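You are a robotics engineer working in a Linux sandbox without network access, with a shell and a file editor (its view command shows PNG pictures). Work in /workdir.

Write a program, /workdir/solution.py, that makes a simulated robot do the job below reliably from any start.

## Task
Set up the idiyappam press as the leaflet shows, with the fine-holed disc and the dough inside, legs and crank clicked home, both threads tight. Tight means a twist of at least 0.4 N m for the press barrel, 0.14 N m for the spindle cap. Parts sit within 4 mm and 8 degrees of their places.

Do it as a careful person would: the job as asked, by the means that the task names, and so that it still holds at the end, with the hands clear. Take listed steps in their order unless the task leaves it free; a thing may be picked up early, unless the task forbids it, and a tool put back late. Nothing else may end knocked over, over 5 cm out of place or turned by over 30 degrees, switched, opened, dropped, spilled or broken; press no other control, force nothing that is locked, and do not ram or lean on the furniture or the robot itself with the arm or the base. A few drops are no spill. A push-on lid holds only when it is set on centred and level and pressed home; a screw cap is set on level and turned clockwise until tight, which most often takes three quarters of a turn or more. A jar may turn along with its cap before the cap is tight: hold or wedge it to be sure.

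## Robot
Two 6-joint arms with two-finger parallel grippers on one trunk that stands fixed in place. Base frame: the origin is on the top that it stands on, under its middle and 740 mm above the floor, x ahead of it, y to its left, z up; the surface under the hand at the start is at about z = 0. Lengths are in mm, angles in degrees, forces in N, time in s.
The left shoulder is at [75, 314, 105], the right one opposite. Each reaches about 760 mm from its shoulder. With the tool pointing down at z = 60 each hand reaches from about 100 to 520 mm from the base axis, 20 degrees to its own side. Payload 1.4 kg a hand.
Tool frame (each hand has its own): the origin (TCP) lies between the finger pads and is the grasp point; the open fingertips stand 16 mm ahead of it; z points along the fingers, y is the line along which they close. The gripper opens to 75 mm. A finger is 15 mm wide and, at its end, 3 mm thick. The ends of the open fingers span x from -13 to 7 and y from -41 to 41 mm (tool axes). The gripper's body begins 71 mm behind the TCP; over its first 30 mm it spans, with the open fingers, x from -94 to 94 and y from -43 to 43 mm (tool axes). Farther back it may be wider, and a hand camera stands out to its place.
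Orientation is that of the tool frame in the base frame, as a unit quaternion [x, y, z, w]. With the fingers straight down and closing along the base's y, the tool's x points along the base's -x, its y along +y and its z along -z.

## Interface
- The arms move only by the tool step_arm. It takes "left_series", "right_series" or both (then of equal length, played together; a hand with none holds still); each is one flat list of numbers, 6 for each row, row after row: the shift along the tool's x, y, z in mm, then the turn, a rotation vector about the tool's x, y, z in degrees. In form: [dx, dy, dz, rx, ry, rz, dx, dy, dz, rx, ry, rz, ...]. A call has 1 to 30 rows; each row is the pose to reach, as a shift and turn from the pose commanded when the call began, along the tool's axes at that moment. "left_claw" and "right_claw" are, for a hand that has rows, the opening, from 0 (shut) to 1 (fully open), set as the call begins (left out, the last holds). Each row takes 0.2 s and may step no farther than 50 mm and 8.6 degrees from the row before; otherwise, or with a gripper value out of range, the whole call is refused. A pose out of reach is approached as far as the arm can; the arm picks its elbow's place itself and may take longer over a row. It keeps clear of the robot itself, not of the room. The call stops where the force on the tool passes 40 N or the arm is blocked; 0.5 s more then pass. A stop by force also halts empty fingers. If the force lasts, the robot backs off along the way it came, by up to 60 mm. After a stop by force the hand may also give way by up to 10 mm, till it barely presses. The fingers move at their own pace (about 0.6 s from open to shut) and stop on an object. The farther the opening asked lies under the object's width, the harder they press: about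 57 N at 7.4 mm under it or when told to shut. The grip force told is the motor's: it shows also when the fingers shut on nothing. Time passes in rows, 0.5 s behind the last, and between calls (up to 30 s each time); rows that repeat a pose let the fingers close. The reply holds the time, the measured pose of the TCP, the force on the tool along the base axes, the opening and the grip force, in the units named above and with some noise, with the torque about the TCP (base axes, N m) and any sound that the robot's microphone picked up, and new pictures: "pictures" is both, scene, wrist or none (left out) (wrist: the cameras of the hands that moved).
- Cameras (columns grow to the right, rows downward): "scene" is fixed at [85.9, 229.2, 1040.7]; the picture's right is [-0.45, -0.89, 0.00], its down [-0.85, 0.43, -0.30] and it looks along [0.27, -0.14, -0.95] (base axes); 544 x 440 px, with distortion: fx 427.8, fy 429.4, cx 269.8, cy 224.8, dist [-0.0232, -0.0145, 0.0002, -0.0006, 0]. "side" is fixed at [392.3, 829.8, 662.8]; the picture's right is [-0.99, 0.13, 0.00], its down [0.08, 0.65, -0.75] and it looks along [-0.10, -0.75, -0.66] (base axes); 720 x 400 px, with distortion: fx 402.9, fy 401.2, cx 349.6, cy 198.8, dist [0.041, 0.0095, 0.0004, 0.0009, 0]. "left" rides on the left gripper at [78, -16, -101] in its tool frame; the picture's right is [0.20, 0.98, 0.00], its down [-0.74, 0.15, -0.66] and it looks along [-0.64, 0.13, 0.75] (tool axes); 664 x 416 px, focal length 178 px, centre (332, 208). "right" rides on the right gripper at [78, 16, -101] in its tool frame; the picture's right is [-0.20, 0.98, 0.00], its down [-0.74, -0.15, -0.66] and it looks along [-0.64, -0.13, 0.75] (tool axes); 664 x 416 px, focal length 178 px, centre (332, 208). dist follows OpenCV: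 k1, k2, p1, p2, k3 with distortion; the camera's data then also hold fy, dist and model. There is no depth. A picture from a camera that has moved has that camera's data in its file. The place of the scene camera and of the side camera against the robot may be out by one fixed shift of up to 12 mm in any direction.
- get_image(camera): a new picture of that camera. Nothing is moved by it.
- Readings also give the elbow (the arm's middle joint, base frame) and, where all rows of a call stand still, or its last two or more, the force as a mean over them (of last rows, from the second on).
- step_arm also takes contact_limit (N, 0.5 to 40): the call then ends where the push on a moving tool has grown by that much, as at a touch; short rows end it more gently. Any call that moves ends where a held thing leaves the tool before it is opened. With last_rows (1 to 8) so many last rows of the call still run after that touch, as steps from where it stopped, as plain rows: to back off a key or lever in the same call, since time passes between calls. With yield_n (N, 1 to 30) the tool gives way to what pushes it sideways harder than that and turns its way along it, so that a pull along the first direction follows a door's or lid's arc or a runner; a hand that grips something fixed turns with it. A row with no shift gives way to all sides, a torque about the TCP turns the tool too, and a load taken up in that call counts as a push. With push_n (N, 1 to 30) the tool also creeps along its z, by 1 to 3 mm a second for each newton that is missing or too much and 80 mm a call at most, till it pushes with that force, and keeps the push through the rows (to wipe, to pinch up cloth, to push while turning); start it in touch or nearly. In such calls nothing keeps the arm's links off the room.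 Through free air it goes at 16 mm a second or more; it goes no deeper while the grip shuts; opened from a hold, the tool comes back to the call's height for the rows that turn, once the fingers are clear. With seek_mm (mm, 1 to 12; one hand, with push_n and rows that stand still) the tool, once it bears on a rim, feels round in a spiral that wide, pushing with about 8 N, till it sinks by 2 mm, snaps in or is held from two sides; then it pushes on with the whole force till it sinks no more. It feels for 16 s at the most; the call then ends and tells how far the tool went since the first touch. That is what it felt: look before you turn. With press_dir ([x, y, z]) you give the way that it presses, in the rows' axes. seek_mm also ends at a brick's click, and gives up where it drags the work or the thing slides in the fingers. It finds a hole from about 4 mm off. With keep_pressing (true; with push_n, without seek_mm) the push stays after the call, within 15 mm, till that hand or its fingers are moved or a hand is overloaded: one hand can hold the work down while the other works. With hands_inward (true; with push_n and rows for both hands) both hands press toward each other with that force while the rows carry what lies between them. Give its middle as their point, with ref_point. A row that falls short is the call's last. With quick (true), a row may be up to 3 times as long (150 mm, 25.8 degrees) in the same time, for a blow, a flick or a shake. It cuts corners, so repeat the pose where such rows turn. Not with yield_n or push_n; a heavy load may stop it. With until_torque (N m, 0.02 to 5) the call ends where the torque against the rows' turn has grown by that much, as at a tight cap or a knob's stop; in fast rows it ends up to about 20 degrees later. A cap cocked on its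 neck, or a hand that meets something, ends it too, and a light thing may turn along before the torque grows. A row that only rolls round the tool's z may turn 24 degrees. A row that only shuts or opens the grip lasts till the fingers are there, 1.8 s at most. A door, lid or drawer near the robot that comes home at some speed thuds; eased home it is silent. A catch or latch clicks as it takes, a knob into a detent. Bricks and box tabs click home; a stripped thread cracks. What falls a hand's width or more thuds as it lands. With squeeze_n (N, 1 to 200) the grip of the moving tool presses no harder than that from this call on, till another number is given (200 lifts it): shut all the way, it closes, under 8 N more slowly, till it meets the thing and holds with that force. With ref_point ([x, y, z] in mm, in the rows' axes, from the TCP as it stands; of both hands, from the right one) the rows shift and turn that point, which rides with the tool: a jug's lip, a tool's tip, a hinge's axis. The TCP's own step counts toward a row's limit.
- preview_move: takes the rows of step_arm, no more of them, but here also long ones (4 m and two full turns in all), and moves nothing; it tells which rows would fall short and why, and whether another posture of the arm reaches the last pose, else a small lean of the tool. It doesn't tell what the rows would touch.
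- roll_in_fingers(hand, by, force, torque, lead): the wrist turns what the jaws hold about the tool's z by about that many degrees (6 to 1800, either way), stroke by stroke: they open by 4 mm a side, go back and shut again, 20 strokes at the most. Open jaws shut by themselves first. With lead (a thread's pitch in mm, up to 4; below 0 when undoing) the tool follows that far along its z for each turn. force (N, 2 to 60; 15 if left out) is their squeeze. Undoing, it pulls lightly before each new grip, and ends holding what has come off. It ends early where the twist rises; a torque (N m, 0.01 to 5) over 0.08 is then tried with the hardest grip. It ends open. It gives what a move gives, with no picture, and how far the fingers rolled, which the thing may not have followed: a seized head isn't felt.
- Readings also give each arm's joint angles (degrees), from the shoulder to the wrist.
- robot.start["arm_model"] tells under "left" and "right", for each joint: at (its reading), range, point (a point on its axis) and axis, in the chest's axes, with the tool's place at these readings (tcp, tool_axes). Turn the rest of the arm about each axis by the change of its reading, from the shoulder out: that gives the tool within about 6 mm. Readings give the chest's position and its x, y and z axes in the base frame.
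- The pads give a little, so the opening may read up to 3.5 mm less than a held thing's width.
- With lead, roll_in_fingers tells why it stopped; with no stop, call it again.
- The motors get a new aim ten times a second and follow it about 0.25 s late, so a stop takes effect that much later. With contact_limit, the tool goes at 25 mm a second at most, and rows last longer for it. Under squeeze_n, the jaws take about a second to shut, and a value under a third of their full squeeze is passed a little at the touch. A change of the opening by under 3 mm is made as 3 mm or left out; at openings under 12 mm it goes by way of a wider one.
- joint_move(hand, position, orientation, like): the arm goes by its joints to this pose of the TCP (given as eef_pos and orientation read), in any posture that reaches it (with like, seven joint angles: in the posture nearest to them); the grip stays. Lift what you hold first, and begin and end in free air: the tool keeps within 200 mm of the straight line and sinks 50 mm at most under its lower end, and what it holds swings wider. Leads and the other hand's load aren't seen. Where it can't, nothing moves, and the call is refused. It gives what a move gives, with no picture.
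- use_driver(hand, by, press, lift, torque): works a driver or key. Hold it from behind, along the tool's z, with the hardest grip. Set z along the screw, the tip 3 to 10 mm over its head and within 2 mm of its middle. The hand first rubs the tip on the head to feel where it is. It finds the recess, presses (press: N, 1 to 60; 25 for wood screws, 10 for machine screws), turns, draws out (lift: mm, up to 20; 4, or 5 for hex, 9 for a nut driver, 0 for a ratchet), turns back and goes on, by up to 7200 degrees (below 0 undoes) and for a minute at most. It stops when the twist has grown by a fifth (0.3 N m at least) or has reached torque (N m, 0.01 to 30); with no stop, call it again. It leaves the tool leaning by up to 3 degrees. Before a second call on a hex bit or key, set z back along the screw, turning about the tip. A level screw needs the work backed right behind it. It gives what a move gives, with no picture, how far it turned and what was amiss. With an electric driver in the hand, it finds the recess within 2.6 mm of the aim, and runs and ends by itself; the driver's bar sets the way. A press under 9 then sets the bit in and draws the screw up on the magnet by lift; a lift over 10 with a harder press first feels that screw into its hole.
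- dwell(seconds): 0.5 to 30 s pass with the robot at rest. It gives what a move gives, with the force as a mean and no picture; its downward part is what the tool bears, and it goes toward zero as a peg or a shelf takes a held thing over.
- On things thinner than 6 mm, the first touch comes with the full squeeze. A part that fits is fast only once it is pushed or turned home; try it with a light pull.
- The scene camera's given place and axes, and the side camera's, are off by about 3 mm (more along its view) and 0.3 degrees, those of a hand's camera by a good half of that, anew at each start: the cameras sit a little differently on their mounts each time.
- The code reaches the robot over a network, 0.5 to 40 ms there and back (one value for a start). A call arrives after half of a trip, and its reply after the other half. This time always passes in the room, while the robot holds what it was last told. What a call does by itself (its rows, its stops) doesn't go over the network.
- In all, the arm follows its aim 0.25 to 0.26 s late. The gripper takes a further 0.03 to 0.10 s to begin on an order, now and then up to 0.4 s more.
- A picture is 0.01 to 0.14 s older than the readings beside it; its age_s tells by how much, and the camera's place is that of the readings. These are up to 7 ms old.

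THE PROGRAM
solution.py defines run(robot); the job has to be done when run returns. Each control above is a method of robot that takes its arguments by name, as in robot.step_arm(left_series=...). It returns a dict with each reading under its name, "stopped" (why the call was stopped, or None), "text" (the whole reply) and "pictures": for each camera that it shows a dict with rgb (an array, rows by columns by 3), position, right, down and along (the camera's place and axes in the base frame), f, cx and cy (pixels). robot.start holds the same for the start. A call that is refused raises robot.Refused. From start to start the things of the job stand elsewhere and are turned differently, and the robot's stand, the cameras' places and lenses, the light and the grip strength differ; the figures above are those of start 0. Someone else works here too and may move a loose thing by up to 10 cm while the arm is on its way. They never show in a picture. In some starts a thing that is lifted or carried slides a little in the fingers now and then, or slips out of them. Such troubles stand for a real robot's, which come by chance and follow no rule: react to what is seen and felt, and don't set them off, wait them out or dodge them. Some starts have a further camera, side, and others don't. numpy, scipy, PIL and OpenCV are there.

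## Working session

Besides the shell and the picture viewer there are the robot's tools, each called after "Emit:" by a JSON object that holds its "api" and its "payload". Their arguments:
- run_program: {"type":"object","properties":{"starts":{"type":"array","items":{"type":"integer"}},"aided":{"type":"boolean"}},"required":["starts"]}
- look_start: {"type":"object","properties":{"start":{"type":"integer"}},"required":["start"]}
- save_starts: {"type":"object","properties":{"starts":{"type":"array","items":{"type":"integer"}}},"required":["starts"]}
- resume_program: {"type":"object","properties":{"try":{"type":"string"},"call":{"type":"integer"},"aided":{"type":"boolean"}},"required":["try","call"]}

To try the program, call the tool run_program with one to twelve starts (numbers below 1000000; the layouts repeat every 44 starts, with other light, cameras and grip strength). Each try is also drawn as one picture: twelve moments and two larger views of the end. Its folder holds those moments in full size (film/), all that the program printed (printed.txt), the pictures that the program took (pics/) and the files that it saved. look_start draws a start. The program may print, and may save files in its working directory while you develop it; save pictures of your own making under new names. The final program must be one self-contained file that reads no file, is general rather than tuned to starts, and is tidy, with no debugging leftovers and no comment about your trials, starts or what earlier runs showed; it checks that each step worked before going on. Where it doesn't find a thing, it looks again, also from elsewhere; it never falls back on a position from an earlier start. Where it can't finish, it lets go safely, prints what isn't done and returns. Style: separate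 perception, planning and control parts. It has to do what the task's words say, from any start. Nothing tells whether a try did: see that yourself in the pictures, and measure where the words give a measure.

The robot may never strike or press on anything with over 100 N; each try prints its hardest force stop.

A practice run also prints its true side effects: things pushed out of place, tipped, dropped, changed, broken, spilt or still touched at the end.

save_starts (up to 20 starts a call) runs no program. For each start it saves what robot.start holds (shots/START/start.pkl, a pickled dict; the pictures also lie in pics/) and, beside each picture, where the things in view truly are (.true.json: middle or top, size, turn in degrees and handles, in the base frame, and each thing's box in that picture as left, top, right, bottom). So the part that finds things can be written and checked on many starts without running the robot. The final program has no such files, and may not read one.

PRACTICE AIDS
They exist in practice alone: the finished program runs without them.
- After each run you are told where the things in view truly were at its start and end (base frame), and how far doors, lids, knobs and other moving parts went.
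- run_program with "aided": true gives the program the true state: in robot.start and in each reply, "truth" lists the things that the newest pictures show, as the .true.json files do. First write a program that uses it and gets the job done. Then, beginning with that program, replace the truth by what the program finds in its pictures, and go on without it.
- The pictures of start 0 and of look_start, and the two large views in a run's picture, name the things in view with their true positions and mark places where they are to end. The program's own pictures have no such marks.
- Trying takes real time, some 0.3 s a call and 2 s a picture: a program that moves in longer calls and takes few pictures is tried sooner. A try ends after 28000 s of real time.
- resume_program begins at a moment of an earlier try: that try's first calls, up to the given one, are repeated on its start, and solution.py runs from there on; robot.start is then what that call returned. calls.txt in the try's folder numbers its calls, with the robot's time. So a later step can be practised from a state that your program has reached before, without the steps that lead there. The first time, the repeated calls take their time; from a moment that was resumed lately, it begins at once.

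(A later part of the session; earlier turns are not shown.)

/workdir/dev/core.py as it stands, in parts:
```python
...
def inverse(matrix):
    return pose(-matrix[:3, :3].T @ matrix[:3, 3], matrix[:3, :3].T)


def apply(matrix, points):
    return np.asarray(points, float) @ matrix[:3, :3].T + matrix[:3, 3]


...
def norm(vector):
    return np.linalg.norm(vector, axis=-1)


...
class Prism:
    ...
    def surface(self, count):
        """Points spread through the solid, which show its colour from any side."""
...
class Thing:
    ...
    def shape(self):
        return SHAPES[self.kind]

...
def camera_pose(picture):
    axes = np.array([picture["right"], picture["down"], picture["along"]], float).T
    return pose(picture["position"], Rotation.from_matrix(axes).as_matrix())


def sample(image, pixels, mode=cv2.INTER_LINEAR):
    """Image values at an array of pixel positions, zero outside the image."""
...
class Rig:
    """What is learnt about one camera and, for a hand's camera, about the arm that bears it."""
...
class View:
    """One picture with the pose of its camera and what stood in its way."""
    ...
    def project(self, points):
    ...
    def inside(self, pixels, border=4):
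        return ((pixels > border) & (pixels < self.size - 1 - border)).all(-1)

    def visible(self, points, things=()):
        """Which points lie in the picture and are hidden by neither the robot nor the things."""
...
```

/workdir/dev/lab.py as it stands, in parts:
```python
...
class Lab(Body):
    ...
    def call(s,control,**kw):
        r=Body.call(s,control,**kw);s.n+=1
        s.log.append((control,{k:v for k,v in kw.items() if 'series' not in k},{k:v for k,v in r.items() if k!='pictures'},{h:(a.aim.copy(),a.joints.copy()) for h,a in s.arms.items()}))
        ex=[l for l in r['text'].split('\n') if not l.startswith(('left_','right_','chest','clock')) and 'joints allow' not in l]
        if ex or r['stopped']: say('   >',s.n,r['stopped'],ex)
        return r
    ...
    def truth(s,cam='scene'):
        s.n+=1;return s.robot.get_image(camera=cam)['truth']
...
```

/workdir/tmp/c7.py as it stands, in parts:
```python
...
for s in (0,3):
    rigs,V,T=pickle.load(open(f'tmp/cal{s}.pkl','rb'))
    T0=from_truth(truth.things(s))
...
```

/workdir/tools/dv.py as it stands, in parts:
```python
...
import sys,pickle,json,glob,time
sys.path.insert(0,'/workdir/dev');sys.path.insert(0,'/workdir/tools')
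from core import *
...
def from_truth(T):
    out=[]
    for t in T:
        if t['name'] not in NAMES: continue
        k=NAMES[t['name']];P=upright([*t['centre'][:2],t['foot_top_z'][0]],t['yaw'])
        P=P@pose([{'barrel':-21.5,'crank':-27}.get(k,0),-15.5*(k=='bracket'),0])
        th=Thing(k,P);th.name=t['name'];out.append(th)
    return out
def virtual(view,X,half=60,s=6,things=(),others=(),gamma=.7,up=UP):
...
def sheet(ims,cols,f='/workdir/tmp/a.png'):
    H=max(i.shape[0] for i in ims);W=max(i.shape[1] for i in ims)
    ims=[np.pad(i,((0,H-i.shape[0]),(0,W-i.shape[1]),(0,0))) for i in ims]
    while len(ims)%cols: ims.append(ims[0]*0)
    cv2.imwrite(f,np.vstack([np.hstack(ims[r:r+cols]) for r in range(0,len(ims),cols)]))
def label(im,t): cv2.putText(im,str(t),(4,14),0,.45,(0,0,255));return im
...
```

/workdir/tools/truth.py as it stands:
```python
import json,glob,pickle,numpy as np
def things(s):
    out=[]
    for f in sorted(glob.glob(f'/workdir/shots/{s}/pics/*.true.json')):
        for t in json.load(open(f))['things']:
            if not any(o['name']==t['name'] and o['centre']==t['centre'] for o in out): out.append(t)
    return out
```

```bash
cd /workdir; cat runs/019_start0/out.txt | cut -c1-220
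```

```text
[358.  74. 169.]
  truth crank [([372.0, 51.0, 247.0], -58.0, 0, [228.0, 266.0])]
20 [ -0.02   2.28 232.67] 38.47 [-2.   0.2 15.7] [-0.14  5.6   5.06 14.14 -0.44 -0.23]
  truth crank [([372.0, 51.0, 247.0], -58.0, 0, [228.0, 266.0])]
   > 5 None ['heard: snap']
24 [  0.17   2.59 230.12] 38.23 [-1.1 -0.1 17.9] [-0.08  6.81  5.68 17.29 -0.22 -0.21]
  truth crank [([373.0, 51.0, 246.0], -58.0, 0, [227.0, 265.0])]
28 [ -0.14   3.65 225.  ] 37.68 [-0.1 -0.2 20.6] [-0.16  7.85  6.09 20.54 -0.26 -0.19]
  truth crank [([373.0, 51.0, 246.0], -58.0, 0, [227.0, 265.0])]
   > 9 stopped in row 5 (right hand): the arm was blocked; the commanded pose is now the measured one ['stops so far: 1', 'stopped in row 5 (right hand): the arm was blocked; the commanded pose is now the measured one']
```

```bash
cd /workdir; export OMP_NUM_THREADS=1
cat > tmp/l.py <<'E'
import sys; sys.path.insert(0,'/workdir/tools')
from dv import *
import truth
def feats(v,things):
    b=[t for t in things if t.kind=='board'][0]
    pts=np.array([[x,y,0.] for x in range(150,480,20) for y in range(-600,600,20)])
    keep=np.ones(len(pts),bool)
    for t in things:
        if t.kind=='tray': keep&=(abs(apply(inverse(t.pose),pts))[:,:2]>[165,150]).any(1)
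        if t.kind=='board': keep&=norm(pts-t.place)>100
    pts=pts[keep];pts=pts[v.visible(pts,things)]
    if len(pts)<20: return {}
    f=lambda c:np.c_[np.log(c[:,:2].mean(1)+4),np.log((c[:,:2].mean(1)+4)/(c[:,2]+4)),np.log((c[:,0]+4)/(c[:,1]+4))]
    tab=f(sample(v.image,v.project(pts)));ref=np.median(tab,0);out={'table':tab-ref,'ref':ref[None]}
    for t in things:
        for i,s in enumerate(t.shape.solids):
            p=apply(t.pose,s.surface(40))
            p=p[v.visible(p,[o for o in things if o is not t])]
            if len(p): out.setdefault(f'{t.kind}{i}',[]).append(f(sample(v.image,v.project(p)))-ref)
    return {k:np.vstack(x) for k,x in out.items()}
def report(F):
    for k in sorted({k for f in F for k in f}):
        x=np.vstack([f[k] for f in F if k in f]);print(f'{k:9s}',len(x),*np.percentile(x,[10,25,50,75,90],axis=0).T)
F=[]
for s in (0,3):
    rigs,V,things=pickle.load(open(f'tmp/cal{s}.pkl','rb'))
    F+=[feats(v,things) for v in V if v.joints is not None]
report(F);F=[]
for s in range(20):
    p=pickle.load(open(f'shots/{s}/start.pkl','rb'))['pictures']['scene']
    v=View(p,Rig(camera_pose(p)));F.append(feats(v,from_truth(truth.things(s))))
print();report(F)
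E
python tmp/l.py
```

```text
barrel0   3277 [-2.16 -1.25 -0.6  -0.38 -0.25] [0.7  0.95 1.19 1.39 1.54] [0.15 0.21 0.29 0.42 0.56]
barrel1   3300 [-2.01 -1.81 -1.51 -1.02 -0.32] [-0.26 -0.16 -0.04  0.24  0.74] [-0.16 -0.13 -0.07  0.07  0.14]
board0    2888 [-0.32 -0.25 -0.16 -0.07  0.01] [0.44 0.52 0.65 0.76 0.85] [0.19 0.2  0.23 0.26 0.28]
bracket0  1792 [-0.86 -0.62 -0.41 -0.26 -0.11] [0.69 0.87 1.06 1.44 1.8 ] [0.11 0.14 0.19 0.3  0.39]
bracket1  1833 [-1.52 -1.12 -0.77 -0.53 -0.37] [0.21 0.79 1.23 1.69 1.96] [0.14 0.2  0.28 0.36 0.43]
cap0      2957 [-0.54 -0.28 -0.08  0.15  0.39] [0.32 0.53 0.65 0.8  1.05] [0.06 0.09 0.12 0.14 0.22]
cap1      3029 [-0.6  -0.44 -0.25 -0.03  0.19] [-0.02  0.34  0.62  0.96  1.47] [-0.    0.07  0.13  0.2   0.28]
cap2      3051 [-0.72 -0.59 -0.4  -0.16  0.15] [-0.2  -0.16 -0.08 -0.02  0.05] [-0.11 -0.08 -0.05 -0.01  0.02]
cap3      3037 [-0.6  -0.49 -0.37 -0.18  0.07] [-0.25 -0.18 -0.1  -0.03  0.03] [-0.11 -0.08 -0.06 -0.03 -0.01]
cap4      3066 [-0.63 -0.5  -0.37 -0.2   0.02] [-0.18 -0.11 -0.04  0.01  0.06] [-0.1  -0.07 -0.05 -0.02  0.  ]
crank0    2405 [-1.24 -0.89 -0.07  0.22  0.47] [-0.3  -0.24 -0.17  0.11  0.3 ] [-0.11 -0.09 -0.03  0.06  0.17]
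crank1    2188 [-1.34 -1.2  -1.02 -0.64 -0.41] [0.27 0.57 0.97 1.15 1.26] [0.73 0.99 1.26 1.41 1.52]
disc0     4028 [-0.19 -0.12 -0.04  0.06  0.19] [0.36 0.45 0.55 0.63 0.76] [0.09 0.11 0.12 0.14 0.17]
dish0     1853 [-0.97 -0.56 -0.39 -0.13  0.21] [-0.22 -0.18 -0.14 -0.09  0.01] [-0.13 -0.11 -0.08 -0.04  0.02]
dough0    2660 [-0.35 -0.19  0.01  0.18  0.31] [-0.15 -0.07 -0.01  0.08  0.11] [-0.05 -0.03 -0.    0.03  0.05]
leg0      7848 [-2.84 -2.64 -2.04 -1.39 -1.07] [0.01 0.14 0.35 0.46 0.53] [0.05 0.16 0.3  0.36 0.41]
leg1      7701 [-2.74 -2.56 -2.15 -1.49 -1.21] [-0.05  0.    0.09  0.19  0.31] [-0.04  0.    0.06  0.14  0.22]
leg2      7607 [-1.17 -0.98 -0.68 -0.46 -0.33] [-0.04  0.01  0.08  0.19  0.32] [-0.05 -0.02  0.01  0.1   0.2 ]
leg3      7275 [-0.49 -0.41 -0.31 -0.21 -0.12] [-0.15 -0.12 -0.08 -0.03  0.02] [-0.1  -0.09 -0.07 -0.05 -0.02]
piston0   1984 [-0.42 -0.24 -0.04  0.25  0.52] [0.34 0.47 0.6  0.82 1.02] [0.07 0.1  0.13 0.16 0.2 ]
piston1   2192 [-0.68 -0.4  -0.15  0.07  0.32] [0.36 0.54 0.81 1.7  2.12] [0.08 0.12 0.17 0.34 0.41]
ref       120 [4.66 4.76 4.89 5.03 5.12] [0.1  0.14 0.2  0.23 0.29] [-0.1  -0.07 -0.04 -0.02  0.03]
table     16153 [-0.22 -0.09  0.    0.07  0.12] [-0.06 -0.02  0.    0.03  0.08] [-0.03 -0.01  0.    0.01  0.04]
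tray0     2937 [-1.42 -1.17 -0.97 -0.8  -0.68] [-0.01  0.08  0.23  0.34  0.46] [0.1  0.15 0.2  0.26 0.31]

barrel0   800 [-2.38 -1.76 -1.16 -0.6  -0.3 ] [-0.22  0.27  0.7   1.05  1.42] [-0.07  0.13  0.23  0.36  0.53]
barrel1   800 [-1.75 -1.58 -1.39 -1.2  -0.93] [-0.22 -0.11  0.04  0.16  0.26] [-0.13 -0.08  0.01  0.13  0.19]
board0    800 [-0.38 -0.29 -0.19 -0.1  -0.02] [0.57 0.63 0.7  0.77 0.85] [0.21 0.23 0.24 0.26 0.28]
bracket0  800 [-0.8  -0.61 -0.46 -0.31 -0.13] [0.6  0.85 1.01 1.17 1.33] [0.12 0.16 0.19 0.22 0.27]
bracket1  800 [-1.7  -1.36 -0.89 -0.61 -0.35] [0.16 0.45 0.89 1.14 1.37] [0.13 0.18 0.23 0.27 0.33]
cap0      800 [-1.01 -0.6  -0.38 -0.17  0.12] [0.02 0.41 0.66 0.88 1.09] [-0.03  0.08  0.12  0.15  0.19]
cap1      800 [-0.77 -0.56 -0.34 -0.09  0.17] [-0.1   0.08  0.42  0.75  1.15] [-0.09  0.    0.08  0.14  0.19]
cap2      800 [-0.83 -0.55 -0.33 -0.17  0.02] [-0.13 -0.03  0.15  0.35  0.68] [-0.1  -0.05  0.01  0.07  0.13]
cap3      800 [-0.94 -0.72 -0.37 -0.18  0.02] [-0.15 -0.07  0.13  0.36  0.64] [-0.08 -0.04  0.01  0.08  0.12]
cap4      800 [-1.17 -0.88 -0.39 -0.21  0.01] [-0.15 -0.06  0.05  0.28  0.55] [-0.09 -0.04  0.    0.07  0.12]
crank0    800 [-1.22 -0.79 -0.29  0.04  0.47] [-0.26 -0.21 -0.16 -0.07  0.09] [-0.12 -0.09 -0.04  0.02  0.14]
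crank1    800 [-1.17 -1.01 -0.72 -0.43 -0.23] [-0.16  0.09  0.32  0.5   0.67] [-0.09  0.22  0.64  0.85  1.05]
disc0     2240 [-0.57 -0.25 -0.1   0.22  0.49] [0.18 0.42 0.53 0.65 0.76] [0.05 0.09 0.11 0.12 0.14]
dish0     800 [-0.85 -0.63 -0.39 -0.02  0.31] [-0.18 -0.13 -0.08 -0.03  0.02] [-0.12 -0.09 -0.06 -0.03 -0.01]
dough0    800 [-0.28 -0.02  0.14  0.25  0.33] [-0.15 -0.08 -0.02  0.01  0.06] [-0.04 -0.02  0.    0.02  0.04]
leg0      2400 [-2.18 -1.84 -1.51 -1.23 -1.04] [0.1  0.22 0.38 0.46 0.55] [0.1  0.2  0.28 0.33 0.39]
leg1      2400 [-2.06 -1.78 -1.43 -1.15 -0.93] [0.06 0.21 0.33 0.44 0.53] [0.06 0.18 0.25 0.3  0.35]
leg2      2400 [-1.79 -1.48 -1.12 -0.85 -0.61] [-0.04  0.06  0.22  0.37  0.49] [-0.03  0.02  0.14  0.24  0.31]
leg3      2400 [-1.6  -1.15 -0.82 -0.58 -0.36] [-0.07  0.01  0.11  0.22  0.37] [-0.05 -0.01  0.02  0.07  0.2 ]
piston0   800 [-0.85 -0.46 -0.26 -0.01  0.3 ] [0.32 0.48 0.61 0.77 0.91] [0.08 0.11 0.13 0.15 0.19]
piston1   800 [-0.39 -0.3  -0.18  0.05  0.47] [0.35 0.59 0.74 0.86 1.  ] [0.07 0.1  0.13 0.15 0.17]
ref       20 [4.65 4.74 4.83 4.91 4.97] [0.13 0.15 0.17 0.2  0.23] [-0.08 -0.06 -0.04 -0.01  0.01]
table     8144 [-0.89 -0.2   0.    0.11  0.23] [-0.14 -0.06  0.    0.06  0.1 ] [-0.07 -0.03  0.    0.02  0.04]
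tray0     1128 [-1.39 -1.18 -0.96 -0.72 -0.22] [-0.08  0.09  0.26  0.4   0.55] [-0.02  0.12  0.2   0.26  0.3 ]
```

```bash
cd /workdir; export OMP_NUM_THREADS=1; cat > tmp/l.py <<'E'
import sys; sys.path.insert(0,'/workdir/tools')
from dv import *
P=pickle.load(open('runs/018_start0/pics.pkl','rb'));ims=[]
for p in P:
    v=View(p['pic'],p['rig'],p['links']);th=[t for t in from_truth(p['truth']) if t.kind=='crank']
    X=apply(th[0].pose,(25,0,15));ims.append(label(virtual(v,X,60,4,th),p['tag']))
rigs,V,things=pickle.load(open(f'tmp/cal3.pkl','rb'))
for k,h in (('crank',55),('leg',70)):
  th=[t for t in things if t.kind==k][-1 if k=='crank' else 1];X=apply(th.pose,(25,0,15) if k=='crank' else (0,0,35))
  c=sorted([v for v in V if v.visible(X[None])[0] and v.inside(v.project(X),35)],key=lambda v:norm(v.eye-X))
  for v in c[:4]: ims.append(virtual(v,X,h,240/h))
sheet(ims,4)
E
python tmp/l.py
```

```text
(no output)
```

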